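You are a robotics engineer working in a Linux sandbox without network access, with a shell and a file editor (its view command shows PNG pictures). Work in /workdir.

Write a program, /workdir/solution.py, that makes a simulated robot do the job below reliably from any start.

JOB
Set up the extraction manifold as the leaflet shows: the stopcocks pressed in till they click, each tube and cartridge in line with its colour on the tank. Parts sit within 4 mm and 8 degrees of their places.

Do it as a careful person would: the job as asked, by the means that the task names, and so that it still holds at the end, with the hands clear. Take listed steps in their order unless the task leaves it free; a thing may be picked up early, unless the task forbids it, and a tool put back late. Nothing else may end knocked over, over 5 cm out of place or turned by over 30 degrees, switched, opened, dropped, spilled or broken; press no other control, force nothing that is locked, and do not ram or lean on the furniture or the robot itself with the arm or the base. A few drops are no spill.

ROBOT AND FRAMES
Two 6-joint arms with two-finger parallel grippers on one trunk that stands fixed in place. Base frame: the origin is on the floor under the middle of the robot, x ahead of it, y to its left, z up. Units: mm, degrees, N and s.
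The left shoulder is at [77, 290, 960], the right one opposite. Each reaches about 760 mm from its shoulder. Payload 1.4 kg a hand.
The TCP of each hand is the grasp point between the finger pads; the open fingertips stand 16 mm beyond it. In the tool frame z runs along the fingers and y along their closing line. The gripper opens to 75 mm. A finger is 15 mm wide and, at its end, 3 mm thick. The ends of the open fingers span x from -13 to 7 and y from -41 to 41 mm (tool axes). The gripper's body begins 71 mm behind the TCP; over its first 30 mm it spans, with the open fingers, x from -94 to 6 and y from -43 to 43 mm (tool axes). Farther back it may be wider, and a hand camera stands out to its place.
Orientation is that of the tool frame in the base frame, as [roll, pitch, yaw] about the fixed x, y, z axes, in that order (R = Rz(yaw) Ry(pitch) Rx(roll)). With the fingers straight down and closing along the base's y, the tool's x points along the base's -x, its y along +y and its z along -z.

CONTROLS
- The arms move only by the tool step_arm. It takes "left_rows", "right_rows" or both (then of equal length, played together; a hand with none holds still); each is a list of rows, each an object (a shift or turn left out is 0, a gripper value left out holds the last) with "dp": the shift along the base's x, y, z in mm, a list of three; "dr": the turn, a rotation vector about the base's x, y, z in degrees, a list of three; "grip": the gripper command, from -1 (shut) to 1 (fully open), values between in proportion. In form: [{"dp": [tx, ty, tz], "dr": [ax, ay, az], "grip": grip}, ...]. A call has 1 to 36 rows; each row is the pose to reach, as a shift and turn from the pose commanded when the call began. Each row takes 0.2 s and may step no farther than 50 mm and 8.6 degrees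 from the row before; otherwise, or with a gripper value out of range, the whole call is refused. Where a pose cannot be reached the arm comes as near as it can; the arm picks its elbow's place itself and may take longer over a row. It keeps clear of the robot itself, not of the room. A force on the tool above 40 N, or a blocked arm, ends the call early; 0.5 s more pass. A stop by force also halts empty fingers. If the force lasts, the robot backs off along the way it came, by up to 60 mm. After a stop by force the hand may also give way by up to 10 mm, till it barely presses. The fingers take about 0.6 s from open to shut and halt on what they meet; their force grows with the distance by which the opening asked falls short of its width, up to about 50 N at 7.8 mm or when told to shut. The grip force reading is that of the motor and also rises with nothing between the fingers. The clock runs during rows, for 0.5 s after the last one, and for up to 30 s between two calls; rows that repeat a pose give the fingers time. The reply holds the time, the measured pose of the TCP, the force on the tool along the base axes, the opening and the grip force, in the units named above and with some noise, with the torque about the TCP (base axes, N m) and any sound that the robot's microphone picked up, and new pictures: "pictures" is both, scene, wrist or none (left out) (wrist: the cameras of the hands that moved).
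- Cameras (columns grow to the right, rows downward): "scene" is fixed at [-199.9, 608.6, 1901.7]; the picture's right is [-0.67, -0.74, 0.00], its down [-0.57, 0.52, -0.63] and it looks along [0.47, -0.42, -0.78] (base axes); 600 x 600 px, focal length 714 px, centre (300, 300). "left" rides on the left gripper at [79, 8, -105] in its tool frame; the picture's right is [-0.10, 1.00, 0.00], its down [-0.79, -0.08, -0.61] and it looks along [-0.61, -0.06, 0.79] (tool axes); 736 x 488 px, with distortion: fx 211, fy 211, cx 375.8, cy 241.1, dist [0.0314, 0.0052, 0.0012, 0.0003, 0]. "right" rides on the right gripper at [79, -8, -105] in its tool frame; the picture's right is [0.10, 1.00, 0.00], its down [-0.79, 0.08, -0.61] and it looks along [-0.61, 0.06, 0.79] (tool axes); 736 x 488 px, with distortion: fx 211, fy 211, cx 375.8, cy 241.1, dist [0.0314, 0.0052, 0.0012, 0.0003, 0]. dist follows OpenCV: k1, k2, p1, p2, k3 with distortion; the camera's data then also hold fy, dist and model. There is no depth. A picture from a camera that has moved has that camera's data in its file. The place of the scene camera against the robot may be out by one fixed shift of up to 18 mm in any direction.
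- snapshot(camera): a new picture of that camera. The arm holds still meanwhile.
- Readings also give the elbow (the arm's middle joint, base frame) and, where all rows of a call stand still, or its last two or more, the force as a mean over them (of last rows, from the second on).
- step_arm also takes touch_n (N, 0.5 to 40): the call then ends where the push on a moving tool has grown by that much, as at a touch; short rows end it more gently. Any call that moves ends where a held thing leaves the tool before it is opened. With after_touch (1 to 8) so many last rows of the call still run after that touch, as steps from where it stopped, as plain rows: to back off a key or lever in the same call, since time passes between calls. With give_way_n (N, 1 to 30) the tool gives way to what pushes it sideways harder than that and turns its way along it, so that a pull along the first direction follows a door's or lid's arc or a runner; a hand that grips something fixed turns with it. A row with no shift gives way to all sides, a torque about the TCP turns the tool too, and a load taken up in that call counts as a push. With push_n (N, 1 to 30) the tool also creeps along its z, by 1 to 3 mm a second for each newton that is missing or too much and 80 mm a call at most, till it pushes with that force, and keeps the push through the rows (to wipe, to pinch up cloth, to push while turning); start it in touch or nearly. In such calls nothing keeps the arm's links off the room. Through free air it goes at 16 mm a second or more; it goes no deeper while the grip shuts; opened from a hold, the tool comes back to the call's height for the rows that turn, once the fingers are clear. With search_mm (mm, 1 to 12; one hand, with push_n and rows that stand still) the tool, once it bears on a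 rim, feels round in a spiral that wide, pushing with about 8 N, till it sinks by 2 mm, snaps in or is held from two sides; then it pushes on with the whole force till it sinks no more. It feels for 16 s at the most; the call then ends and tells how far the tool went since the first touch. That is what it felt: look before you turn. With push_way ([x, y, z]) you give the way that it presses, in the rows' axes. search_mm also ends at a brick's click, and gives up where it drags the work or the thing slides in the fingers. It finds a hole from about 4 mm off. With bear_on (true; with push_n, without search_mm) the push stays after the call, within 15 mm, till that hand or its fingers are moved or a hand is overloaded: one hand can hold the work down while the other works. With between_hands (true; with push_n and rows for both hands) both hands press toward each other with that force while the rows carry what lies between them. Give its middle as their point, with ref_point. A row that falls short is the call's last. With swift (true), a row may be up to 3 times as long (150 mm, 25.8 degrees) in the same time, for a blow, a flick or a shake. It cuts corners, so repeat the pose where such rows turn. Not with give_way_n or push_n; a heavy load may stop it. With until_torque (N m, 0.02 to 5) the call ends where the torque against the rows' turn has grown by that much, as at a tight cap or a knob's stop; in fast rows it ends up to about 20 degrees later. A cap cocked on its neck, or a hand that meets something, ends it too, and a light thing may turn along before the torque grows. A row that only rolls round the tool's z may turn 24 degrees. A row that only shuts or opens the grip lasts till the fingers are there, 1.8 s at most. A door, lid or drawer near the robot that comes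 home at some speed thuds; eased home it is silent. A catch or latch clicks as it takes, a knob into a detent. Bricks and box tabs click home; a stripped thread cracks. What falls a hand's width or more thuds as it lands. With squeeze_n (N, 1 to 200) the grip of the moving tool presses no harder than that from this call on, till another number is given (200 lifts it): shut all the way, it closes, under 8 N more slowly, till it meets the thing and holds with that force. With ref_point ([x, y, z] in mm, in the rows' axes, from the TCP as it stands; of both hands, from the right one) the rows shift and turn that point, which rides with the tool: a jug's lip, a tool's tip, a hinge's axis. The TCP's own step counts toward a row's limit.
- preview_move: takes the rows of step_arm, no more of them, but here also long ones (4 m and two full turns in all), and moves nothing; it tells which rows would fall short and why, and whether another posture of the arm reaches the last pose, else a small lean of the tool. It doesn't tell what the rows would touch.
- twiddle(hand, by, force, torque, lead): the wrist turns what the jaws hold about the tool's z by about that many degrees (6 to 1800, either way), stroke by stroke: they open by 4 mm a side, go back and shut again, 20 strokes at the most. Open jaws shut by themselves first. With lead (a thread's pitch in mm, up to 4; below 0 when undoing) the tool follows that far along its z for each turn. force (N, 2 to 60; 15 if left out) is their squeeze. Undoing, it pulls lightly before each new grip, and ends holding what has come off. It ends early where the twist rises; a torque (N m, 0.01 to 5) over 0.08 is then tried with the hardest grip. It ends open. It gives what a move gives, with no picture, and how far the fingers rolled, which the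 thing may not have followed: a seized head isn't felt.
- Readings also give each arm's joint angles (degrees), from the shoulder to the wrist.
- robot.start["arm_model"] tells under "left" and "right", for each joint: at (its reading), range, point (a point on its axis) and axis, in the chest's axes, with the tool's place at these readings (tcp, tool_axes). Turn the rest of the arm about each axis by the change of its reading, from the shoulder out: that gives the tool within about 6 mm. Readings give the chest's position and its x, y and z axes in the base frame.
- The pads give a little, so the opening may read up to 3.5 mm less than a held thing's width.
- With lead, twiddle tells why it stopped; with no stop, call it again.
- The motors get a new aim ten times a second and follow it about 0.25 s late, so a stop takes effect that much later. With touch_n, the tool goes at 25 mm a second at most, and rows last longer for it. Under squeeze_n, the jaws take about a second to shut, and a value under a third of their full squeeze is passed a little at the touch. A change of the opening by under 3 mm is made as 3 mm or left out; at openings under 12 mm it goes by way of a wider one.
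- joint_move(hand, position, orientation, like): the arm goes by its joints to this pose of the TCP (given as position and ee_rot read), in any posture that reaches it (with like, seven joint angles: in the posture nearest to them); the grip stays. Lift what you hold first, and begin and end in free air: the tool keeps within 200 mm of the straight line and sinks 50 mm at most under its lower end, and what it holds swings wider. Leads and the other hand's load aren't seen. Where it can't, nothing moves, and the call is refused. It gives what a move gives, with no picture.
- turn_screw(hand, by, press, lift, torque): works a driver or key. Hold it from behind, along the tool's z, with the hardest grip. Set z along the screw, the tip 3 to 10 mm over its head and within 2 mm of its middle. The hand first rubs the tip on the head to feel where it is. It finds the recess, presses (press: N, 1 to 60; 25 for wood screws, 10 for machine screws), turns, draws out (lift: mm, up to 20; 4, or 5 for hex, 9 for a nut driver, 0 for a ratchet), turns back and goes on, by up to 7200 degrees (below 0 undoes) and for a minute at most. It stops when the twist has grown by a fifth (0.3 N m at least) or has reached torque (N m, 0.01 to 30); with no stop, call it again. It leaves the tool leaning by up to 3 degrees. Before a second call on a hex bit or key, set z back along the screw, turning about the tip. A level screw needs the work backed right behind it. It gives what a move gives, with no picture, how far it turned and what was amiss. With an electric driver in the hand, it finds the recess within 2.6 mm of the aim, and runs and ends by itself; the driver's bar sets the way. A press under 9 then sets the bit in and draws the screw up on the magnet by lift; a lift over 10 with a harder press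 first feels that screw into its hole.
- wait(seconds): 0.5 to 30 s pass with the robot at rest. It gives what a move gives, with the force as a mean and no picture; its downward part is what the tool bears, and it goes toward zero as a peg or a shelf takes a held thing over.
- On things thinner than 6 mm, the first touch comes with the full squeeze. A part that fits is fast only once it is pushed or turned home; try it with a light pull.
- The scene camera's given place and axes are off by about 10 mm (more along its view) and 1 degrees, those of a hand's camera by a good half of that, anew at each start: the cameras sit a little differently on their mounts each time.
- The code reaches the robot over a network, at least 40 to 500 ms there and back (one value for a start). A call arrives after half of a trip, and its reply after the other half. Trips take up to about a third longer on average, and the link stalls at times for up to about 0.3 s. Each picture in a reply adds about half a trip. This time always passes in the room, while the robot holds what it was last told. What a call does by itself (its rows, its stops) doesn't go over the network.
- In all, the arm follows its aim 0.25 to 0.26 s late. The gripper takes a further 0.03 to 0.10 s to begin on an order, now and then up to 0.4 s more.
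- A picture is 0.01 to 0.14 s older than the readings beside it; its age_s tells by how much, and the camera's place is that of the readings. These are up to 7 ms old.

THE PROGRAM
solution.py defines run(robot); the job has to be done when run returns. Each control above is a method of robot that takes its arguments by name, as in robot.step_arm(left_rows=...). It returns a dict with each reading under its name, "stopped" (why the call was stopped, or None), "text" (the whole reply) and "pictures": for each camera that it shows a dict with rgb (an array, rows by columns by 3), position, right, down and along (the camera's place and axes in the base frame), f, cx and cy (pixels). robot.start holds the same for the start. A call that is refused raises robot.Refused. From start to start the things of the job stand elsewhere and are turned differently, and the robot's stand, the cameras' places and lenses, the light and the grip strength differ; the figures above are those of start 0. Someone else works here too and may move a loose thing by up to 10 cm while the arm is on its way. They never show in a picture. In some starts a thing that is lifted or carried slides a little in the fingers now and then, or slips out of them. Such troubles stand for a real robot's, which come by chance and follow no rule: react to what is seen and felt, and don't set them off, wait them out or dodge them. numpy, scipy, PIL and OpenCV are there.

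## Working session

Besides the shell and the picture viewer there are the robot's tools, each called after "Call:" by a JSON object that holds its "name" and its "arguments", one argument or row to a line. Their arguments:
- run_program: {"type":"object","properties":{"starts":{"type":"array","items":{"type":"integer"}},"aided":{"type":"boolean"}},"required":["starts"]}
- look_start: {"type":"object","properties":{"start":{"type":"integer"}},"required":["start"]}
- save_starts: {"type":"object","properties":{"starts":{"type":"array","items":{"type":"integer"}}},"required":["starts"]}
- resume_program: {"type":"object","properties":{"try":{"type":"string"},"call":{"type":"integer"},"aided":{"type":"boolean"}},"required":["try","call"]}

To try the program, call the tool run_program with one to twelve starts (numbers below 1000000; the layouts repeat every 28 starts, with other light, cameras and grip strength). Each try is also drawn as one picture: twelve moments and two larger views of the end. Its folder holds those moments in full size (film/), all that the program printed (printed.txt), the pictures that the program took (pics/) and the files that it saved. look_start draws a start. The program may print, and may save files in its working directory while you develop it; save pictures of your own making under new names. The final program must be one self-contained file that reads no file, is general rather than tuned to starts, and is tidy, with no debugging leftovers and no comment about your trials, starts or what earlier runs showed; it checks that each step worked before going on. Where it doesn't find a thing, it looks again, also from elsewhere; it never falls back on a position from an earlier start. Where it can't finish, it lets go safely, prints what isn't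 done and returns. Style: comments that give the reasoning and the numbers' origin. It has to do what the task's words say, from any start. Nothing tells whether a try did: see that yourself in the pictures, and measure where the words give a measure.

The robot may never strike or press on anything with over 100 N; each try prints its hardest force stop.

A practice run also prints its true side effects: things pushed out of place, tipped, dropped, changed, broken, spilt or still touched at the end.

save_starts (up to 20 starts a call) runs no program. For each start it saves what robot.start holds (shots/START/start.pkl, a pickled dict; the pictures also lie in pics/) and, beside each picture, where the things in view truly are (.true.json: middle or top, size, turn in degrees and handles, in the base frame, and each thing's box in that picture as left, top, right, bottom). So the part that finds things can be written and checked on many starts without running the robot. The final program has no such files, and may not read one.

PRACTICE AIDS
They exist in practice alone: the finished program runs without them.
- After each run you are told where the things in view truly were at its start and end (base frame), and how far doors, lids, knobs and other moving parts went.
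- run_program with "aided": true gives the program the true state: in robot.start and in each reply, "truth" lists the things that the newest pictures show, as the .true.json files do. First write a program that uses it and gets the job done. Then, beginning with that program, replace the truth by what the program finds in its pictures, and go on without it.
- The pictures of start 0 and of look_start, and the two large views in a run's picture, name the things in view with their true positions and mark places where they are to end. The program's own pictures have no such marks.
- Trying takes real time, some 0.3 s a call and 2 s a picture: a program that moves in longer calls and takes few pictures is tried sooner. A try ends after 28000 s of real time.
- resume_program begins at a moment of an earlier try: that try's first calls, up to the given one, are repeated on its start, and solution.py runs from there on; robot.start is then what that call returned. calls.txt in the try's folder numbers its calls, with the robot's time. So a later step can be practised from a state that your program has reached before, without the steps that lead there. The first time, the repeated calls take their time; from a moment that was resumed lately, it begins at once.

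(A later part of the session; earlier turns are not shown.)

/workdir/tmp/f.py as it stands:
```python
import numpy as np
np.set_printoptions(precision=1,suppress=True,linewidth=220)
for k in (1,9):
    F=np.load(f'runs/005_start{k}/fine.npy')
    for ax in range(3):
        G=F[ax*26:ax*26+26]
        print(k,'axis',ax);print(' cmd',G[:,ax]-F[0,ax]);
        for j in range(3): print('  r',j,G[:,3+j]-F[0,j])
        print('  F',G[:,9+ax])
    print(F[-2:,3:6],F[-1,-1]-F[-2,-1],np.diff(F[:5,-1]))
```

```bash
cd /workdir; ls; ls src dev | head -100; wc -l src/*.py; cat mk.sh; ls runs | tail -20
```

```text
__pycache__
dev
mk.sh
pics
runs
shots
solution.py
src
start0
tmp
dev:
base0.py
calviews.py
debug.py
ed.py
errm.py
errm2.py
errm3.py
ex1.py
ex10.py
ex2.py
ex3.py
ex4.py
ex5.py
ex6.py
ex7.py
ex8.py
ex9.py
fing0.py
fing1.py
geo.py
gfit.py
gfit2.py
gfit3.py
kin.py
lay.py
load.py
meas.py
off1.py
offl.py
prof.py
reach.py
resume.py
sfm.py
sheet.py
slip.py
sm.sh
stiff.py
t1.py
t10.py
t11.py
t12.py
t13.py
t14.py
t15.py
t16.py
t17.py
t18.py
t19.py
t2.py
t20.py
t21.py
t22.py
t23.py
t24.py
t25.py
t26.py
t27.py
t28.py
t29.py
t3.py
t30.py
t31.py
t32.py
t33.py
t34.py
t35.py
t4.py
t5.py
t6.py
t7.py
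t8.py
t9.py
vs.py
z.py

src:
a_head.py
b_shape.py
c_things.py
d_world.py
e_hand.py
f_job.py
   78 src/a_head.py
  207 src/b_shape.py
  149 src/c_things.py
  453 src/d_world.py
  185 src/e_hand.py
  458 src/f_job.py
 1530 total
#!/bin/sh
cd /workdir; cat src/*.py > solution.py; for f in "$@"; do cat dev/$f.py >> solution.py; done; python -m py_compile solution.py && wc -l solution.py
021_start112
021_start113
021_start115
021_start116
021_start117
021_start119
021_start120
021_start121
021_start122
021_start123
021_start124
021_start130
022_start0
022_start1
022_start2
022_start3
022_start4
022_start5
022_start6
022_start7
```

```bash
cd /workdir; cat src/a_head.py src/b_shape.py src/c_things.py
```

```text
import cv2
import numpy as np
from scipy.linalg import block_diag
from scipy.ndimage import grey_dilation
from scipy.spatial import ConvexHull
from scipy.spatial.transform import Rotation

X, Y, Z = np.eye(3)
norm = np.linalg.norm


class Setback(Exception):
    """A step has gone wrong. Looking again and trying anew may mend it."""


# ---------------------------------------------------------------- poses

def pose(position=(0, 0, 0), degrees=(0, 0, 0)):
    """The matrix of a position and a rotation vector, or a stack of them."""
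    shape = np.shape(degrees)
    T = np.zeros(np.broadcast_shapes(np.shape(position), shape)[:-1] + (4, 4))
    T[..., :3, :3] = Rotation.from_rotvec(np.radians(degrees).reshape(-1, 3)).as_matrix().reshape(shape + (3,))
    T[..., :3, 3], T[..., 3, 3] = position, 1
    return T


def frame(position, axes):
    """The pose whose axes are the given columns, squared up."""
    return pose(position, Rotation.from_matrix(axes).as_rotvec(degrees=True))


def turn_of(T):
    return Rotation.from_matrix(T[..., :3, :3]).as_rotvec(degrees=True)


def inverse(T):
    return np.linalg.inv(T)


def apply(T, points):
    return np.asarray(points, float) @ np.swapaxes(T[..., :3, :3], -1, -2) + (T[:3, 3] if T.ndim == 2 else T[:, None, :3, 3])


def difference(T, start):
    """The shift and the turn, both in the base's axes, that lead from start to T."""
    return np.concatenate([T[..., :3, 3] - start[..., :3, 3], turn_of(T @ inverse(start))], -1)


def moved(T, step):
    """T after a shift and a turn about its own origin, both in the base's axes; or after each of many."""
    step = np.asarray(step, float)
    return pose(T[..., :3, 3] + step[..., :3], step[..., 3:]) @ pose(-T[..., :3, 3]) @ T


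def raised(T, height):
    return pose(np.multiply.outer(height, Z)) @ T


def heading_of(v):
    return np.degrees(np.arctan2(v[..., 1], v[..., 0]))


def unit(v):
    return v / (norm(v, axis=-1, keepdims=True) + 1e-12)


def twists(position, axes):
    """What a mm along each axis and a degree about each do: columns of (speed at the origin, spin)."""
    (x, y, z), columns = position, np.zeros((6, 6))
    columns[:3, :3], columns[3:, 3:] = axes[:3, :3], np.radians(axes[:3, :3])
    columns[:3, 3:] = [[0, -z, y], [z, 0, -x], [-y, x, 0]] @ columns[3:, 3:]
    return columns


def grid(*axes):
    return np.stack(np.meshgrid(*axes, indexing="ij"), -1).reshape(-1, len(axes))


# ---------------------------------------------------------------- shapes

# How the inside of an edge compares with what lies beyond it in a picture.
LIGHT, DARK, VIVID, ANY = range(4)
# What a spot on a thing looks like. COLOURED is any of the first three.
BLUE, GREEN, YELLOW, RED, COLOURED, WHITE, BLACK = range(7)
COLOUR_NAMES = ["blue", "green", "yellow"]


class Shape:
    """A thing as edges to measure, marks to find it by, and convex solids that hide and obstruct."""

    def __init__(self, spacing=4.1):
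        self.spacing = spacing
        self.edges = np.zeros((0, 16))   # place, tangent, outward, seen face, hidden face, tone
        self.flanks = np.zeros((0, 5))   # point of an upright cylinder's axis, radius, tone
        self.marks = []                  # place, look, and 1 if the place has that look or -1 if it lacks it
        self.solids = []                 # hull, planes, whether opaque

    def mark(self, xs, ys, z, look, sign=1):
        self.marks += [(np.array([x, y, z], float), look, sign) for x in xs for y in ys]

    def edge(self, place, tangent, outward, seen, hidden, tone):
        columns = [np.broadcast_to(v, place.shape) for v in (place, tangent, outward, seen, hidden)]
        self.edges = np.vstack([self.edges, np.column_stack(columns + [np.full(len(place), tone)])])

    def solid(self, corners, opaque=True):
        hull = ConvexHull(np.array(corners, float))
        self.solids.append((hull, np.unique(hull.equations.round(6), axis=0), opaque))

    def line(self, a, b, outward, seen, hidden, tone, trim=1.5):
        a, b = np.array(a, float), np.array(b, float)
        length = norm(b - a)
        if length > 2 * trim:
            along = np.linspace(trim, length - trim, int(length / self.spacing) + 2)
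            self.edge(a + np.outer(along, unit(b - a)), unit(b - a), outward, seen, hidden, tone)

    def spokes(self, radius, axes=(X, Y)):
        angles = np.linspace(0, 2 * np.pi, max(12, int(7 * radius / self.spacing)), endpoint=False)
        return np.outer(np.cos(angles), axes[0]) + np.outer(np.sin(angles), axes[1])

    def box(self, x, y, z, tone=None, trim=6.0, opaque=True, foot=True):
        """Of a box only the outline counts: the edges between a seen and a hidden face, short of round corners.

        Without foot, the lower edges are left out: what stands on a surface meets it in its own shadow."""
        spans = np.array([x, y, z], float)
        self.solid(grid(*spans), opaque)
        for k in range(3 if tone is not None else 0):
            i, j = (k + 1) % 3, (k + 2) % 3
            for high_i, high_j in np.ndindex(2, 2):
                ends = np.zeros((2, 3))
                ends[:, k], ends[:, i], ends[:, j] = spans[k], spans[i, high_i], spans[j, high_j]
                one, other = np.eye(3)[i] * (2 * high_i - 1), np.eye(3)[j] * (2 * high_j - 1)
                if trim < 2 or k < 2 and (foot or ends[0, 2] == z[1]):
                    self.line(*ends, one + other, one, other, tone, trim)
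                    self.line(*ends, one + other, other, one, tone, trim)

    def cylinder(self, z, radius, tone=None, rims="", x=0, y=0, opaque=True):
        """An upright cylinder. Rims: t, b the outline of its top and bottom; n the top's near arc."""
        axis, out = np.array([x, y, 0.0]), self.spokes(radius)
        self.solid([axis + h * Z + radius * spoke for spoke in self.spokes(0) for h in z], opaque)
        if tone is None:
            return
        low, high = (axis + h * Z + radius * out for h in z)
        along = np.cross(Z, out)
        if "t" in rims:
            self.edge(high, along, out + Z, Z, out, tone)
        if "n" in rims:
            self.edge(high, along, Z, out, -out, tone)
        if "b" in rims:
            self.edge(low, along, -Z, out, -out, tone)
        heights = np.linspace(z[0] + 1.5, z[1] - 1.5, int((z[1] - z[0]) / self.spacing * 1.5) + 1)
        self.flanks = np.vstack([self.flanks, [(x, y, h, radius, tone) for h in heights]])

    def disc(self, centre, radius, tone, axes=(X, Y)):
        out, face = self.spokes(radius, axes), np.cross(*axes)
        self.edge(np.array(centre) + radius * out, np.cross(face, out), out, face, -face, tone)

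    def outline(self, eye):
        """The edge points that face the eye, as rows of place, tangent, outward direction and tone."""
        sight = unit(eye - self.edges[:, :3])
        seen, hidden = self.edges[:, 9:12], self.edges[:, 12:15]
        # A flat figure that is seen at under 12 degrees is too thin to tell its two sides apart.
        facing = ((seen * sight).sum(1) > -0.2 * (seen * hidden).sum(1)) & ((hidden * sight).sum(1) < 0)
        rows = [self.edges[facing][:, np.r_[:9, 15]]]
        axis, radius, tone = np.split(self.flanks, [3, 4], axis=1)
        level = (eye - axis) * (1, 1, 0)
        near = np.minimum(radius / (norm(level, axis=1, keepdims=True) + 1e-9), 0.99)
        for sign in (1, -1):
            side = near * unit(level) + sign * np.sqrt(1 - near ** 2) * np.cross(Z, unit(level))
            rows.append(np.hstack([axis + radius * side, np.broadcast_to(Z, side.shape), side, tone]))
        return np.vstack(rows)

    def hides(self, eye, points, margins):
        """Which points lie behind a solid, seen from the eye, with the solids grown by each point's margin."""
        hidden = np.zeros(len(points), bool)
        rays = (points - eye).T
        for _, planes, opaque in self.solids:
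            if opaque:
                rate = planes[:, :3] @ rays + 1e-9
                cross = (margins - (planes[:, :3] @ eye + planes[:, 3])[:, None]) / rate
                hidden |= np.where(rate < 0, cross, 0).max(0) < np.where(rate > 0, cross, 1).min(0).clip(max=1)
        return hidden

    def skin(self, spacing):
        """Points all over the solids, about that far apart."""
        points = []
        for hull, _, _ in self.solids:
            for corners in hull.points[hull.simplices]:
                n = int(norm(corners - np.roll(corners, 1, 0), axis=1).max() / spacing) + 1
                points += [np.array([i, j, n - i - j]) / n @ corners for i in range(n + 1) for j in range(n + 1 - i)]
        points = np.array(points)
        return points[np.unique((points / spacing * (1.3, 4, 1.3)).round(), axis=0, return_index=True)[1]]

    def distance(self, points, enough):
        """How far each point is outside the solids, or at least `enough`."""
        nearest = np.full(len(points), float(enough))
        for hull, planes, _ in self.solids:
            near = ((points > hull.min_bound - enough) & (points < hull.max_bound + enough)).all(1)
            to_faces = (points[near] @ planes[:, :3].T + planes[:, 3]).max(1)
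            nearest[near] = np.minimum(nearest[near], to_faces)
        return nearest


# ---------------------------------------------------------------- pictures

class Picture:
    GREY = np.array([125, 130, 131], np.float32)    # the table's colour in a picture in which white has no cast

    def __init__(self, data):
        self.rgb = np.array(data["rgb"], np.float32)
        self.size = np.array(self.rgb.shape[1::-1])
        self.focus = np.array([data["f"], data.get("fy", data["f"])])
        self.middle = np.array([data["cx"], data["cy"]])
        self.distortion = data.get("dist", np.zeros(5))
        self.looks = None

    def pixels(self, points):
        """Pixels of points in the camera's frame, by OpenCV's lens model."""
        depth = np.maximum(points[..., 2], 1.0)
        x, y = points[..., 0] / depth, points[..., 1] / depth
        k1, k2, p1, p2, k3 = self.distortion
        r = x * x + y * y
        gain = 1 + r * (k1 + r * (k2 + r * k3))
        bent = np.stack([x * gain + 2 * p1 * x * y + p2 * (r + 2 * x * x),
                         y * gain + 2 * p2 * x * y + p1 * (r + 2 * y * y)], -1)
        return np.clip(bent * self.focus + self.middle, -1e4, 1e4)

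    def shows(self, pixels, margin=6):
        return ((pixels > margin) & (pixels < self.size - 1 - margin)).all(-1)

    def sample(self, pixels):
        """Colours at an array of rows by columns of pixels."""
        return cv2.remap(self.rgb, pixels.astype(np.float32), None, cv2.INTER_CUBIC, borderMode=cv2.BORDER_REPLICATE)

    def classify(self, grey):
        """Evens out exposure and cast by the table's grey, and notes how much each pixel has each look, from 0 to 1."""
        self.rgb *= self.GREY / grey
        red, green, blue = np.moveaxis(self.rgb / self.GREY, 2, 0)
        high, low = np.maximum(np.maximum(red, green), blue), np.minimum(np.minimum(red, green), blue)
        leads = [blue - np.maximum(red, green), green - np.maximum(red, blue),
                 np.minimum(red, green) - blue - 1.2 * np.abs(red - green) + 0.3 * np.maximum(red - green, 0),
                 red - 1.3 * np.maximum(green, blue)]
        hues = [np.clip((lead / (high + 0.15) - 0.1) / 0.12, 0, 1) for lead in leads]
        # White parts are about twice as bright as the table, the black ones half as bright.
        self.looks = np.array(hues + [np.maximum.reduce(hues[:3]), np.clip((low - 1.25) / 0.3, 0, 1),
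                                      np.clip((0.8 - high) / 0.2, 0, 1)], np.float32)

    def trace(self, pixels, normals, tones, reach):
        """Walks along each normal in half pixels. Returns the steps and, at each, the picture's slope, the contrast
        of an edge of the wanted tone (0 for none), and whether the inside is the lighter side."""
        steps = np.arange(-reach - 3, reach + 3.1, 0.5)
        line = pixels[:, None] + steps[:, None] * normals[:, None]
        beside = normals[:, None, ::-1] * (1, -1)
        profile = sum(self.sample(line + k * beside) for k in (-1, 0, 1)) / 3
        slope = norm(profile[:, 4:-2] - profile[:, 2:-4], axis=2)
        inside, outside = profile[:, :-6], profile[:, 6:]
        lighter = inside.mean(2) - outside.mean(2)
        # Saturation, damped in the dark. Burnt-out white would take on a tint from the evening out.
        richer = np.subtract(*(250 * np.ptp(side.clip(max=220), axis=2) / (side.max(2) + 80) for side in (inside, outside)))
        contrast = np.choose(tones[:, None], [lighter, -lighter, np.where(richer > 17, richer, 0), np.abs(lighter)])
        peak = np.zeros(slope.shape, bool)
        peak[:, 1:-1] = (slope[:, 1:-1] > slope[:, :-2]) & (slope[:, 1:-1] >= slope[:, 2:])
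        # A step of 10 grey levels stands clear of the grain; one of 60 is as good as any.
        return steps[3:-3], slope, peak * (contrast > 10) * np.minimum(contrast, 60), np.sign(lighter)

    def find_edges(self, pixels, normals, tones, spread):
        """For each expected edge point: how far along its normal the picture has it (NaN for nowhere), and
        whether it is lighter inside. Spread is how far off the expectation may be, in pixels."""
        steps, slope, contrast, lighter = self.trace(pixels, normals, tones, min(2.5 * spread.max(), 40))
        score = contrast * np.exp(-0.5 * (steps / spread[:, None]) ** 2)
        rows, best = np.arange(len(pixels)), np.clip(score.argmax(1), 1, len(steps) - 2)
        before, at, after = (slope[rows, best + k] for k in (-1, 0, 1))
        offset = steps[best] + 0.25 * (before - after) / np.minimum(before - 2 * at + after, -1e-6)
        found = (score[rows, best] > 0) & (np.abs(steps[best]) < 2.5 * spread)
        return np.where(found, offset, np.nan), lighter[rows, best]

    def support(self, pixels, normals, tones, shifts):
        """For each row of shifts along the normals, how well the edge points would then lie on the picture's edges.

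        An edge counts for more where it is the only one far and wide, as the borders of a coloured band are."""
        steps, _, contrast, _ = self.trace(pixels, normals, tones, 40)
        near = grey_dilation(np.minimum(contrast / 40, 1), structure=-(np.arange(-5, 6)[None] / 5) ** 2)
        evidence = np.log1p(near / (0.1 + near.mean(1, keepdims=True)))
        columns = np.clip(2 * (shifts - steps[0]) + 0.5, 0, len(steps) - 1).astype(int)
        return evidence[np.arange(len(pixels)), columns].sum(1)

# ---------------------------------------------------------------- the things of the job
# All sizes were measured on the parts. Each thing's origin is under its middle; as the robot sees it, its x points
# to the right and its y away. Only the make of the things is known here; where they are is found in the pictures.

TABLE = 740.0                               # the bench's nominal height; the arms' bases are measured against it
PORTS = np.array([-94, -64, -34, 34, 64, 94.0])   # labels, rack holes and lid ports, along x
SLOTS = np.arange(-100, 101, 40.0)          # the places on the two boards
MAT = 8.0                                   # a board's thickness
LABEL_Y, LABEL_Z = -42.5, 62.7
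TANK_FLOOR, TANK_RIM = 8.0, 125.0
RACK_FLOOR, RACK_TOP = 6.2, 62.0
LID_SEAT, LID_UNDERSIDE, PORT_TOP = 97.0, 29.5, 46.6
COCK_ROW, COCK_FOOT, COCK_TIP, COCK_TOP = -65.0, 4.0, 8.0, 32.0
CARTRIDGE_TIP = 8.0


def tank_shape():
    """Glass gives no sure edges, so the tank is measured by its six labels and its gauge."""
    shape = Shape()
    for x in PORTS:
        corners = np.array([x, LABEL_Y, LABEL_Z]) + np.array([(-1, 0, -1), (1, 0, -1), (1, 0, 1), (-1, 0, 1)]) * (11.4, 0, 10.45)
        for k, outward in enumerate((-Z, X, Z, -X)):
            shape.line(corners[k], corners[(k + 1) % 4], outward, -Y, Y, VIVID, 3)
        shape.box((x - 11.4, x + 11.4), (LABEL_Y, -41.5), (40, 73.1))
    shape.disc((0, -67.9, 27), 18.3, LIGHT, (X, Z))
    shape.solid([(0, y, 27) + 20 * spoke for spoke in shape.spokes(0, (X, Z)) for y in (-67.9, -42)])
    shape.box((118, 141), (-6, 6), (46, 58))
    for side in (-1, 1):
        shape.box((-118, 118), sorted((36 * side, 42 * side)), (0, TANK_RIM), opaque=False)
        shape.box(sorted((112 * side, 118 * side)), (-42, 42), (0, TANK_RIM), opaque=False)
    shape.mark(PORTS, [LABEL_Y], LABEL_Z, COLOURED)
    shape.mark([-124, 0, 124], [LABEL_Y], LABEL_Z, COLOURED, -1)
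    shape.mark([-64, 64], [LABEL_Y], LABEL_Z + 24, COLOURED, -1)
    shape.mark([0], [-55], 47, BLACK)
    return shape


def rack_shape():
    shape = Shape()
    shape.box((-107.9, 107.9), (-21, 21), (RACK_TOP - 3, RACK_TOP), LIGHT, 7)
    shape.box((-107.9, 107.9), (-21, 21), (22, 26))
    shape.box((-108.1, 108.1), (-30.1, 30.1), (1.4, 6.4), LIGHT, 7)
    shape.cylinder((RACK_TOP, 108.5), 6.9, ANY, "tb")
    for x in PORTS:
        shape.disc((x, 0, RACK_TOP), 8.65, DARK)
    shape.mark([-100, -79, -49, -20, 20, 49, 79, 100], [-15, 15], RACK_TOP, WHITE)
    shape.mark([-100, -60, -20, 20, 60, 100], [31], RACK_TOP, WHITE, -1)
    shape.mark([-122, 122], [0, 15], RACK_TOP, WHITE, -1)
    shape.mark([0], [0], 85, WHITE, -1)
    return shape


def lid_shape():
    shape = Shape()
    shape.box((-133.3, 133.3), (-45.4, 45.4), (LID_UNDERSIDE, 38), LIGHT, 4)
    shape.cylinder((38, 63.5), 11.9, DARK, "tb")
    for x in PORTS:
        shape.cylinder((38, PORT_TOP), 6, DARK, "tb", x)
        shape.disc((x, 0, PORT_TOP), 2.6, DARK)
    for x, y in grid((-126, 126), (-30, 30)):
        shape.cylinder((0, LID_UNDERSIDE), 3, x=x, y=y)
    shape.mark([-124, -62, 0, 62, 124], [-37, 37], 38, WHITE)
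    shape.mark([-124, -62, 0, 62, 124], [-60, 54], 38, WHITE, -1)
    shape.mark([-146, 146], [-30, 30], 38, WHITE, -1)
    shape.mark([-6, 0, 6], [0], 55, WHITE, -1)
    return shape


def tube_board_shape():
    shape = Shape(6.1)
    shape.box((-138.9, 138.9), (-179.3, 28.8), (0, MAT), VIVID, foot=False)
    shape.box((-120.3, 120.3), (-17.3, 17.3), (MAT, MAT + 39.9), LIGHT, foot=False)
    shape.mark([-114, -40, 40, 114], [-11], MAT + 40, WHITE)
    shape.mark([-120, -80, -40, 0, 40, 80, 120], [0], MAT + 80, COLOURED, -1)
    return shape


def cartridge_board_shape():
    shape = Shape(6.1)
    shape.box((-123.9, 123.9), (-84.7, 153.3), (0, MAT), VIVID, foot=False)
    shape.box((-118.2, 118.2), (-16, 16), (MAT, MAT + 36.1), LIGHT, foot=False)
    shape.box((-116, 116), (COCK_ROW - 11, COCK_ROW + 11), (MAT, MAT + 12.6), LIGHT, foot=False)
    shape.mark([-112, -40, 40, 112], [-10], MAT + 36, WHITE)
    shape.mark([-112, -40, 40, 112], [COCK_ROW], MAT + 12.6, WHITE)
    shape.mark([-120, -80, -40, 0, 40, 80, 120], [0], MAT + 55, COLOURED, -1)
    return shape


def tube_shape():
    shape = Shape()
    shape.cylinder((64.3, 96.5), 8.1, VIVID, "nb")
    shape.cylinder((0, 100), 8)
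    shape.mark([0], [0], 76, COLOURED)
    return shape


def stopcock_shape():
    shape = Shape(3.1)
    shape.cylinder((COCK_TIP, COCK_TOP), 6.2, LIGHT, "t")
    shape.cylinder((0, COCK_TIP), 2.1, ANY)
    shape.disc((0, 0, COCK_TOP), 2.45, DARK)
    shape.box((-1.4, 1.4), (-13.8, -8.1), (9.9, 22.9), VIVID, 1)
    shape.mark([0], [-11], 17, RED)
    return shape


def cartridge_shape():
    shape = Shape()
    shape.cylinder((39.2, 69.5), 7.9, VIVID, "nb")
    shape.cylinder((73, 75), 9.8)
    shape.disc((0, 0, 75), 9.8, LIGHT)
    shape.cylinder((CARTRIDGE_TIP, 24), 7.7, ANY)
    shape.cylinder((24, 39.2), 7.7)
    shape.cylinder((0, CARTRIDGE_TIP), 2.1, ANY)
    shape.mark([0], [0], 49, COLOURED)
    return shape


# The outline of a finger as its own camera sees it, from the outer side round the tip to the pad's far edge,
# in tool axes with y counted outward from the pad.
FINGER_OUTLINE = np.array([(7, 19.6, -45.1), (6.9, 13.4, -30.1), (6.3, 6.75, -12.5), (6.45, 3.5, 5.1), (5.85, 2.05, 15.4),
                           (4.6, -0.1, 15.5), (-5.3, -0.75, 13.4), (-27.1, 0, -11.4), (-49.15, 1.5, -36.8)])
OPEN = 75.0


def finger_shape(width):
    shape = Shape()
    sections = [[(x, y, z) for x in (6.5, far) for y in (0, thickness)]
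                for z, far, thickness in ((16, -8, 3), (5, -14, 3.6), (-12, -28, 6.8), (-62, -75, 26))]
    for side in (1, -1):
        for upper, lower in zip(sections, sections[1:]):
            shape.solid((np.array(upper + lower) + width / 2 * Y) * (1, side, 1))
        outline = (FINGER_OUTLINE + width / 2 * Y) * (1, side, 1)
        # The outline was measured on the open hand and holds for that alone.
        for a, b, outward in zip(outline, outline[1:], [Y] * 4 + [Z, Z - 2 * Y, -Y, -Y] if width > OPEN - 1 else []):
            shape.line(a, b, outward * (1, side, 1), X, -X, DARK, 1)
    return shape


def gripper_shape():
    """The gripper behind its fingers: the body, the wrist, and the camera on its stick."""
    shape = Shape()
    shape.box((-94, 10), (-50, 50), (-90, -60))
    shape.cylinder((-210, -90), 32, x=-44)
    shape.box((66, 102), (-24, 24), (-140, -103), opaque=False)
    shape.box((-15, 66), (-12, 12), (-160, -122), opaque=False)
    return shape
```

```bash
cd /workdir; cat src/d_world.py
```

```text
# ---------------------------------------------------------------- what is known, and how well

class Belief:
    """All that is not known exactly, as the mean and covariance of one Kalman filter."""

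    def __init__(self):
        self.mean, self.cov = np.zeros(0), np.zeros((0, 0))

    def add(self, sigmas):
        self.cov = block_diag(self.cov, np.diag(np.square(sigmas)))
        self.mean = np.r_[self.mean, np.zeros(len(sigmas))]
        return slice(len(self.mean) - len(sigmas), len(self.mean))

    def loosen(self, slot, sigmas):
        self.cov[slot, slot] += np.diag(np.square(sigmas))

    def fade(self, slot, keep, sigmas):
        """Keeps that share of what is known of a slot and fills up with fresh doubt."""
        self.mean[slot] *= keep
        self.cov[slot] *= keep
        self.cov[:, slot] *= keep
        self.loosen(slot, np.sqrt(1 - keep ** 2) * np.array(sigmas))


class Arm:
    """Where an arm's tool and camera truly are, given its readings.

    The readings are off by a shifted base, an offset in each joint, a sag that grows with each joint's load, and a
    small rest that changes as the arm moves. The filter learns all of these from the pictures."""

    REST = [0.6] * 3 + [0.1] * 3
    SOFTNESS = np.array([0, 0.03, 0.03, 0.35, 0.9, 0])     # degrees per N m
    STIFFNESS = np.array([200, 350, 200, 10, 10, 10])      # N m per radian by which a motor is kept from its aim
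    MASSES = np.array([1.2, 0.85, 0.46, 0.35, 0.75])       # kg: upper arm, forearm, two wrist links, hand

    def __init__(self, belief, name, start):
        self.belief, self.name = belief, name
        model = start["arm_model"][name]
        self.joints = [k for k, (low, high) in enumerate(model["range"]) if high > low]
        self.zero, self.limits, points, axes = (np.array(model[key], float)[self.joints]
                                                for key in ("at", "range", "point", "axis"))
        chest = frame(start["chest position"], np.transpose(start["chest axes"]))
        self.points, self.axes = apply(chest, points), unit(axes) @ chest[:3, :3].T
        self.home = chest @ frame(model["tcp"], np.transpose(model["tool_axes"]))
        self.base = belief.add([8, 5, 8, 0.4, 1, 0.2])
        self.offsets = belief.add([1.2, 1.2, 1.2, 2.6, 1.8, 3])
        self.softness = belief.add([0.001, 0.02, 0.02, 0.1, 0.4, 0.001])
        self.mount = belief.add([4, 4, 7, 0.5, 0.5, 0.5])
        self.rest = belief.add(self.REST)
        self.bloom = belief.add([0.15])     # pixels by which light spreads over an edge
        self.held, self.load = None, 0.0
        self.greys = []                     # the table's colour in each of its pictures
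        self.reading = self.placed_for = self.last = None
        self.read(start)

    def read(self, reply):
        turn = Rotation.from_euler("xyz", reply[self.name + "_ee_rot"], degrees=True).as_rotvec(degrees=True)
        reading = pose(reply[self.name + "_position"], turn)
        if self.reading is not None:
            step = difference(reading, self.reading)
            # Gear play turns over within the first millimetres of a move; the remainder changes with the posture.
            travel = norm(step[:3]) + 4 * norm(step[3:])
            self.belief.fade(self.rest, np.exp(-0.02 - 0.2 * np.tanh(travel / 4) - travel / 150), self.REST)
        self.reading = reading
        self.angles = np.array(reply[self.name + "_joint angles"], float)[self.joints]
        self.width = reply[self.name + "_width"]
        self.force = np.array(reply.get(self.name + "_mean force", reply[self.name + "_force"]))
        data = (reply.get("pictures") or {}).get(self.name)
        if data:
            self.lens = inverse(reading) @ frame(data["position"], np.transpose([data[k] for k in ("right", "down", "along")]))

    def links(self, angles):
        """For rows of joint angles: the tool's pose, and a point and the axis of each joint."""
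        turns = pose(self.points, (angles - self.zero)[..., None] * self.axes) @ pose(-self.points)
        for k in range(1, 6):
            turns[:, k] = turns[:, k - 1] @ turns[:, k]
        axes = np.einsum("nkij,kj->nki", turns[..., :3, :3], self.axes)
        return turns[:, 5] @ self.home, np.einsum("nkij,kj->nki", turns[..., :3, :3], self.points) + turns[..., :3, 3], axes

    def torques(self, angles):
        tool, points, axes = self.links(angles)
        centres = np.concatenate([(points[:, 1:4] + points[:, 2:5]) / 2, points[:, 5:],
                                  apply(tool, [(-44, 0, -110), (0, 0, 0)])], 1)
        weights = -9.81e-3 * np.outer(np.r_[self.MASSES, self.load], Z)
        moments = np.cross(centres[:, None] - points[:, :, None], weights)
        return np.einsum("njlk,njk,jl->nj", moments, axes, np.triu(np.ones((6, 6)), -1))

    def true_angles(self, angles):
        mean = self.belief.mean
        return angles + mean[self.offsets] + (self.SOFTNESS + mean[self.softness]) * self.torques(angles)

    def stand(self):
        return moved(pose(self.points[0]), self.belief.mean[self.base]) @ pose(-self.points[0])

    def error(self, angles):
        """What turns a read pose into the true one, at rows of joint angles."""
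        return self.stand() @ self.links(self.true_angles(angles))[0] @ inverse(self.links(angles)[0])

    def place(self):
        """The tool's true pose, and its twist per unit of each unknown."""
        state = np.r_[self.belief.mean, self.angles, self.reading.ravel(), self.load].tobytes()
        if state != self.placed_for:
            angles, stand = self.angles[None], self.stand()
            _, points, axes = self.links(self.true_angles(angles))
            points, spins = apply(stand, points[0]), np.radians(axes[0] @ stand[:3, :3].T)
            T = moved(self.error(angles)[0] @ self.reading, self.belief.mean[self.rest])
            rate = np.zeros((6, len(self.belief.mean)))
            rate[:, self.base] = twists(points[0], np.eye(3))
            rate[:, self.offsets] = np.hstack([np.cross(points, spins), spins]).T
            rate[:, self.softness] = rate[:, self.offsets] * self.torques(angles)
            rate[:, self.rest] = twists(T[:3, 3], np.eye(3))
            self.placed_for, self.placed = state, (T, rate)
        return self.placed[0].copy(), self.placed[1].copy()

    def pose(self):
        return self.place()[0]

    def camera(self):
        T, rate = self.place()
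        T = T @ self.lens @ pose(*self.belief.mean[self.mount].reshape(2, 3))
        rate[:, self.mount] = twists(T[:3, 3], T)
        return T, rate

    def solve(self, goals):
        """The joint angles that bring the true tool to each goal, and by how many mm each is missed."""
        angles = np.tile(self.angles, (len(goals), 1))
        scale = np.array([1, 1, 1, 3.5, 3.5, 3.5])      # a degree counts as its arc at the hand's length
        for k in range(24):
            if k in (0, 12):
                wanted = inverse(self.error(angles)) @ goals
            tool, points, axes = self.links(angles)
            miss = difference(wanted, tool) * scale
            rate = np.concatenate([np.cross(np.radians(axes), tool[:, None, :3, 3] - points), axes], 2) * scale
            step = np.linalg.solve(rate @ rate.swapaxes(1, 2) + 0.02 * np.eye(6), rate @ miss[..., None])[..., 0]
            step *= np.minimum(1, 20 / (np.abs(step).max(1, keepdims=True) + 1e-9))
            # Ten degrees are kept spare at each joint's ends, for steering and for a part that has swung in the fingers.
            angles = np.clip(angles + step, self.limits[:, 0] + 10, self.limits[:, 1] - 10)
        return angles, norm(miss, axis=1)

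    def slack(self, goals):
        """By how many mm the arm is short of full stretch at each goal. Minus infinity beyond a joint's range."""
        angles, miss = self.solve(goals)
        tool, points, _ = self.links(angles)
        wrists = (inverse(self.error(angles)) @ goals @ inverse(tool) @ pose(points[:, 3]))[:, :3, 3]
        slack = norm(np.diff(self.points[1:4], axis=0), axis=1).sum() - norm(wrists - points[:, 1], axis=1)
        return np.where((miss < 1) | (slack < 3), slack, -np.inf)


class Thing:
    """A rigid thing that rests on the table, on another thing, or in a hand."""

    def __init__(self, world, name, shape, play=0.0):
        self.belief, self.name, self.shape = world.belief, name, shape
        self.play = play        # how many mm a touch may shift it on what it rests on
        self.slot = self.belief.add([0.02] * 6)
        self.parent, self.local = None, np.eye(4)
        self.found = False
        self.whereabouts = []   # while it is not found: where it may be, as arguments of put
        self.small = len(shape.marks) == 1              # mostly white or clear, and told by its one coloured piece
        self.votes = np.zeros((len(shape.marks), 3))    # how blue, green and yellow its marks have looked
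        world.things.append(self)

    def put(self, parent, local, sigmas):
        """Expects it at that pose on the parent, give or take that many mm and degrees along its own axes."""
        self.parent, self.local = parent, local
        self.belief.fade(self.slot, 0, sigmas)

    def loosen(self, sigmas):
        self.belief.loosen(self.slot, sigmas)

    def jolt(self):
        """Allows for a touch, which may have shifted it and all that it rests on."""
        self.loosen(self.play * np.array([1, 1, 0.1, 0.05, 0.05, 0.5]))
        if isinstance(self.parent, Thing):
            self.parent.jolt()

    def place(self):
        T, rate = self.parent.place() if self.parent else (np.eye(4), np.zeros((6, len(self.belief.mean))))
        expected = T @ self.local
        T = expected @ pose(*self.belief.mean[self.slot].reshape(2, 3))
        rate[:, self.slot] = twists(T[:3, 3], expected)
        return T, rate

    def pose(self):
        T = self.local @ pose(*self.belief.mean[self.slot].reshape(2, 3))
        return self.parent.pose() @ T if self.parent else T

    def lose(self):
        """Gives up its place. Someone may have moved it by up to 100 mm, on the table or onto a board."""
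        T = self.pose()
        if not self.small:
            level = pose(np.r_[T[:2, 3], TABLE + MAT / 2], heading_of(T[:3, 0]) * Z)
            self.whereabouts.insert(0, (None, level, [55, 55, 4, 1, 1, 20]))
        self.put(None, T, [0.02] * 6)
        self.found = False

    def carrier(self):
        """The arm that it moves with, if any."""
        return self.parent.carrier() if isinstance(self.parent, Thing) else self.parent

    def colour(self, mark=0):
        return self.votes[mark].argmax()

    def known(self):
        return self.found and (not isinstance(self.parent, Thing) or self.parent.known())


class World:
    """Fits the things' outlines to the pictures, and thereby the arms' errors too."""

    def __init__(self):
        self.belief, self.things = Belief(), []
        self.random = np.random.default_rng(0)

    def obstacles(self, *but):
        """Shape and pose of all that is known, but for these things and the things of these hands."""
        return [(thing.shape, thing.pose()) for thing in self.things
                if thing.known() and thing not in but and thing.carrier() not in but]

    def hidden(self, eye, points, owners):
        """Which points, each on the thing with that index, cannot be seen from the eye."""
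        hidden = np.zeros(len(points), bool)
        for index, thing in enumerate(self.things):
            if thing.known():
                back = inverse(thing.pose())
                hidden |= thing.shape.hides(apply(back, eye), apply(back, points), np.where(owners == index, -0.3, 0.5))
        return hidden

    def outlines(self, camera, picture, things):
        """For the edge points that the camera should see: owner, place, pixel, normal, tone, and how many pixels
        each moves along its normal per mm."""
        eye, back = camera[:3, 3], inverse(camera)
        rows = [np.zeros((0, 11))]
        for thing in things:
            T = thing.pose()
            own = thing.shape.outline(apply(inverse(T), eye))
            rows.append(np.column_stack([apply(T, own[:, :3]), own[:, 3:6] @ T[:3, :3].T, own[:, 6:9] @ T[:3, :3].T,
                                         own[:, 9], np.full(len(own), self.things.index(thing))]))
        rows = np.vstack(rows)
        seen = apply(back, rows[:, :3])
        # Beyond 480 mm the parts are too few pixels wide to tell one edge from the next.
        rows = rows[(seen[:, 2] > 30) & (norm(seen, axis=1) < 480) & picture.shows(picture.pixels(seen))]
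        rows = rows[~self.hidden(eye, rows[:, :3], rows[:, 10])]
        places = rows[:, :3]
        pixels = picture.pixels(apply(back, places))
        slopes = np.stack([(picture.pixels(apply(back, places + 0.1 * axis)) - pixels) / 0.1 for axis in (X, Y, Z)], 2)
        normals = unit(np.einsum("nij,nj->ni", slopes, rows[:, 3:6]))[:, ::-1] * (1, -1)
        normals *= np.sign(np.einsum("ni,nij,nj->n", normals, slopes, rows[:, 6:9]))[:, None]
        return rows[:, 10].astype(int), places, pixels, normals, rows[:, 9].astype(int), np.einsum("ni,nij->nj", normals, slopes)

    def fit(self, arm, picture, things, prior, widest):
        """One update of the filter, iterated from the present mean with a narrowing search for each edge.

        Returns the new covariance and, for each thing, how many edge points were due and how many agree."""
        belief = self.belief
        information = inverse(belief.cov)
        for narrowing in (1, 0.8, 0.55, 0.35, 0.2, 0.1, 0.1):
            camera, camera_rate = arm.camera()
            owners, places, pixels, normals, tones, slopes = self.outlines(camera, picture, things)
            total, pull, tally = information.copy(), information @ (prior - belief.mean), {}
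            for index in np.unique(owners):
                thing, own = self.things[index], owners == index
                rate = np.vstack([thing.place()[1] - camera_rate, np.eye(len(prior))[arm.bloom]])
                rows = np.column_stack([slopes[own], np.cross(places[own], slopes[own]), np.ones(own.sum())])
                doubt = np.sqrt(((rows @ (rate @ belief.cov @ rate.T)) * rows).sum(1))
                spread = np.hypot(np.minimum(1.3 * doubt, widest) * narrowing, 0.8)
                offsets, rows[:, 6] = picture.find_edges(pixels[own], normals[own], tones[own], spread)
                misses = np.nan_to_num(offsets - rows[:, 6] * belief.mean[arm.bloom], nan=1e3)
                noise = np.hypot(0.5 * spread, 0.2 * norm(slopes[own], axis=1))
                # A thing's edge points share their errors: together they count as 30 at the most.
                weights = min(1, 30 / own.sum()) / (1 + (misses / noise) ** 2 / 2) ** 2 / noise ** 2
                total += rate.T @ (rows.T * weights @ rows) @ rate
                pull += rate.T @ (rows.T @ (weights * misses))
                telling = (tones[own] == VIVID) | (not thing.small)
                tally[thing] = (telling.sum(), (np.abs(misses) < 2 * noise)[telling].sum())
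            belief.mean = belief.mean + np.linalg.solve(total, pull)
        cov = inverse(total)
        return (cov + cov.T) / 2, tally

    def doubt(self, arm, thing):
        """The shift and turn of a thing against a camera, per unit of each unknown, and their covariance."""
        T, rate = thing.place()
        rate = np.linalg.solve(twists(T[:3, 3], np.eye(3)), rate - arm.camera()[1])
        return rate, rate @ self.belief.cov @ rate.T

    def best_step(self, arm, picture, things, slot, steps, usual=np.inf):
        """Tries out steps of a slot's unknowns that are too long for the fit, which would catch on the wrong edges.

        Returns the one that suits the picture best, the less so the more it exceeds the usual length, and whether
        it does so far better than staying."""
        camera, camera_rate = arm.camera()
        _, places, pixels, normals, tones, slopes = self.outlines(camera, picture, things)
        if len(places) < 15:
            return np.zeros(6), False
        rows = np.column_stack([slopes, np.cross(places, slopes)]) @ (things[0].place()[1] - camera_rate)[:, slot]
        steps = np.vstack([np.zeros(6), steps])
        shifts = steps @ rows.T
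        support = picture.support(pixels, normals, tones, shifts)
        lengths = norm(steps, axis=1)
        best = (support - 0.1 * lengths - (lengths / usual) ** 2).argmax()
        # What is within a pixel, the fit finds by itself.
        return steps[best], support[best] > 1.2 * support[(shifts ** 2).mean(1) < 1].max() + 4

    def absorb(self, arm, picture, skip):
        """Learns from all the standing things whose outlines can be foreseen well. Returns the share of each that agrees."""
        belief, eye, shares = self.belief, arm.camera()[0][:3, 3], {}
        things = [thing for thing in self.things if thing.known() and not thing.carrier() and thing not in skip and
                  np.sqrt(np.trace(self.doubt(arm, thing)[1][:3, :3])) < 0.04 * norm(thing.pose()[:3, 3] - eye)]
        # After a long move the arm is some 2 mm, and up to 6 mm, from where it is thought to be.
        step, called_for = self.best_step(arm, picture, things, arm.rest, grid(*[np.arange(-6, 7.0)] * 3, [0], [0], [0]), 2)
        if called_for:
            belief.mean[arm.rest] += step
            belief.cov[arm.rest, arm.rest] += np.outer(step, step) / 9 + np.diag([0.4] * 3 + [0] * 3)
        prior, things = belief.mean, things + [arm.fingers]
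        while True:
            belief.mean = prior
            cov, tally = self.fit(arm, picture, things, prior, 8)
            shares.update({thing: agree / due for thing, (due, agree) in tally.items() if due >= 10})
            # What has been moved would only mislead: fit again without it.
            astray = [thing for thing in things if shares.get(thing, 1) < 0.35]
            if not astray:
                belief.cov = cov
                return shares
            things = [thing for thing in things if thing not in astray]

    def follow(self, part, arms):
        """Fits a held part to these arms' last pictures.

        A poor fit means that it has slid, or swung on touching something. Then a fan of such slips is tried as well."""
        belief, results = self.belief, []
        part.slacken(0.3)
        mean, cov, slips = belief.mean, belief.cov, part.slips()
        turns = [(swing, 0) for swing in range(-15, 16, 5)] + [(0, -4), (0, 4)] * part.keyed
        for slip in [None] + [(down, 0, *turn) for down in (0, 4, 9) for turn in turns]:
            belief.mean, belief.cov, counts = mean.copy(), cov.copy(), np.zeros(2)
            if slip:
                belief.mean[part.slot] += slip @ slips
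                part.slacken(2.5, 1.5, 2)
                part.loosen([0.4, 0.4, 0.4, 1, 1, 2 * part.keyed])
            for arm in arms:
                belief.cov, tally = self.fit(arm, arm.last, [part], belief.mean, 8)
                counts += tally.get(part, (0, 0))
            due, agree = counts
            if not slip:
                usual = due + 10
            # A slip has to fit clearly better than none, and the more so the greater it is.
            odds = 0.08 + 0.005 * np.abs(slip).sum() if slip else 0
            results.append(((agree - due / 2) / usual - odds, belief.mean, belief.cov))
            if not slip and agree > 0.7 * due:
                break
        _, belief.mean, belief.cov = max(results, key=lambda result: result[0])

    def family(self, thing):
        return [thing] + [member for child in self.things if child.parent is thing and child.found
                          for member in self.family(child)]

    def guesses(self, arm, picture, thing, count):
        """The poses within its doubt at which a thing's marks suit the picture best, in the camera's frame."""
        T, back = thing.pose(), inverse(arm.camera()[0])
        marks = [(apply(inverse(T) @ member.pose(), place), look, sign)
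                 for member in self.family(thing) for place, look, sign in member.shape.marks]
        kinds = [(look, sign) for _, look, sign in marks]
        maps = {look: cv2.GaussianBlur(picture.looks[look], (0, 0), 1.5) for look, _ in kinds}
        root = np.linalg.cholesky(self.doubt(arm, thing)[1])

        def score(draws):
            poses, total = (back @ moved(T, draws @ root.T))[:, :3], -0.002 * (draws ** 2).sum(1)
            for place, look, sign in marks:
                pixels = picture.pixels(poses @ np.r_[place, 1])
                column, row = np.clip(pixels.round(), 0, picture.size - 1).astype(int).T
                total += sign * np.where(picture.shows(pixels), maps[look][row, column], 0.3) / kinds.count((look, sign)) ** 0.5
            return total

        draws = self.random.uniform(-2, 2, (count, 6))
        draws = draws[np.argsort(-score(draws))[:600]]
        # Each of the best climbs by itself, so that a row's likeness to itself one place on cannot win.
        for size in np.geomspace(8, 1, 12):
            trials = draws + self.random.normal(size=(12,) + draws.shape) * np.minimum(
                size * np.array([1, 1, 1, 0.5, 0.5, 0.5]) / np.diag(root), 0.5) * (np.arange(12) > 0)[:, None, None]
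            scores = score(trials.reshape(-1, 6)).reshape(12, -1)
            draws = trials[scores.argmax(0), np.arange(len(draws))]
        steps, best = (draws @ root.T)[np.argsort(-scores.max(0))], []
        while len(steps) and len(best) < 3:
            best.append(back @ moved(T, steps[0]))
            steps = steps[norm((steps - steps[0]) * (1, 1, 0.3, 0.3, 0.3, 1), axis=1) > 10]
        return best

    def search(self, arm, picture, thing, count=150000):
        """Looks for a thing anywhere within its doubt. Returns whether it was found."""
        belief, was_found = self.belief, thing.found
        prior, results = belief.mean, []
        thing.found = True
        for guess in self.guesses(arm, picture, thing, count):
            belief.mean = prior
            for _ in range(3):
                rate, cov = self.doubt(arm, thing)
                belief.mean = belief.mean + belief.cov @ rate.T @ np.linalg.solve(
                    cov, difference(arm.camera()[0] @ guess, thing.pose()))
            # The marks place it to within some 5 mm; its edges do the rest.
            for size in (5, 3, 2, 1):
                steps = self.random.normal(size=(3000, 6)) * size * (1, 1, 1, 0.4, 0.4, 0.4)
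                belief.mean[thing.slot] += self.best_step(arm, picture, self.family(thing), thing.slot, steps)[0]
            cov, tally = self.fit(arm, picture, self.family(thing), prior, 2.5)
            due, agree = np.sum([(0, 0)] + list(tally.values()), 0)
            results.append((agree - (0.4 * due + 2 if thing.small else 0.55 * due + 8), belief.mean, cov))
        surplus, mean, cov = max(results, key=lambda result: result[0])
        belief.mean, belief.cov, thing.found = (mean, cov, True) if surplus > 0 else (prior, belief.cov, was_found)
        return surplus > 0

    def seek(self, arm, picture, thing):
        """Searches round a thing's place or, if that is not known, at each of its whereabouts."""
        if thing.found:
            return self.search(arm, picture, thing)
        for place in thing.whereabouts:
            thing.put(*place)
            if self.search(arm, picture, thing):
                return True
        return False

    def see(self, arm, data):
        picture, back = Picture(data), inverse(arm.camera()[0])
        table = apply(back, grid(np.arange(330, 660, 15.0), np.arange(-400, 450, 15.0), [TABLE]))
        pixels = picture.pixels(table)
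        pixels = pixels[picture.shows(pixels) & (table[:, 2] > 0)]
        if len(pixels) > 100 or not arm.greys:
            arm.greys.append(np.median(picture.sample(pixels[None])[0], 0))
        # The exposure changes from picture to picture, the cast does not. The boards are as red as the table.
        picture.classify(np.median([grey / grey[0] for grey in arm.greys], 0) * arm.greys[-1][0])
        return picture

    def read_marks(self, arm, picture):
        """Notes the colours of the labels and the bands. Returns the small parts whose colour shows where it should."""
        camera, shown = arm.camera()[0], set()
        marks = [(thing, index, look, apply(thing.pose(), place)) for thing in self.things if thing.known()
                 for index, (place, look, sign) in enumerate(thing.shape.marks) if sign > 0 and look in (RED, COLOURED)]
        places = np.reshape([mark[3] for mark in marks], (-1, 3))
        pixels = picture.pixels(apply(inverse(camera), places))
        # The marks lie inside their parts, so the line of sight is tested from 10 mm beside them on.
        sights = camera[:3, 3] - places
        nearer = places + 10 * sights / norm(sights * (1, 1, 0.35), axis=1, keepdims=True)
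        clear = picture.shows(pixels) & ~self.hidden(camera[:3, 3], nearer, np.full(len(places), -1))
        for k in np.flatnonzero(clear):
            (thing, index, look, place), (column, row) = marks[k], pixels[k].round().astype(int)
            red, green, blue = picture.rgb[row, column]
            # Yellow has half a lead in green and green half a lead in yellow, so the greatest lead tells all three.
            leads = np.array([2 * blue - red - green, 2 * green - red - blue, red + green - 2 * blue])
            thing.votes[index] += leads / (red + green + blue + 40) * (150 / norm(place - camera[:3, 3])) ** 2
            if thing.small and picture.looks[look if look == RED else thing.colour(),
                                             row - 2:row + 3, column - 2:column + 3].max() > 0.7:
                shown.add(thing)
        return shown
```

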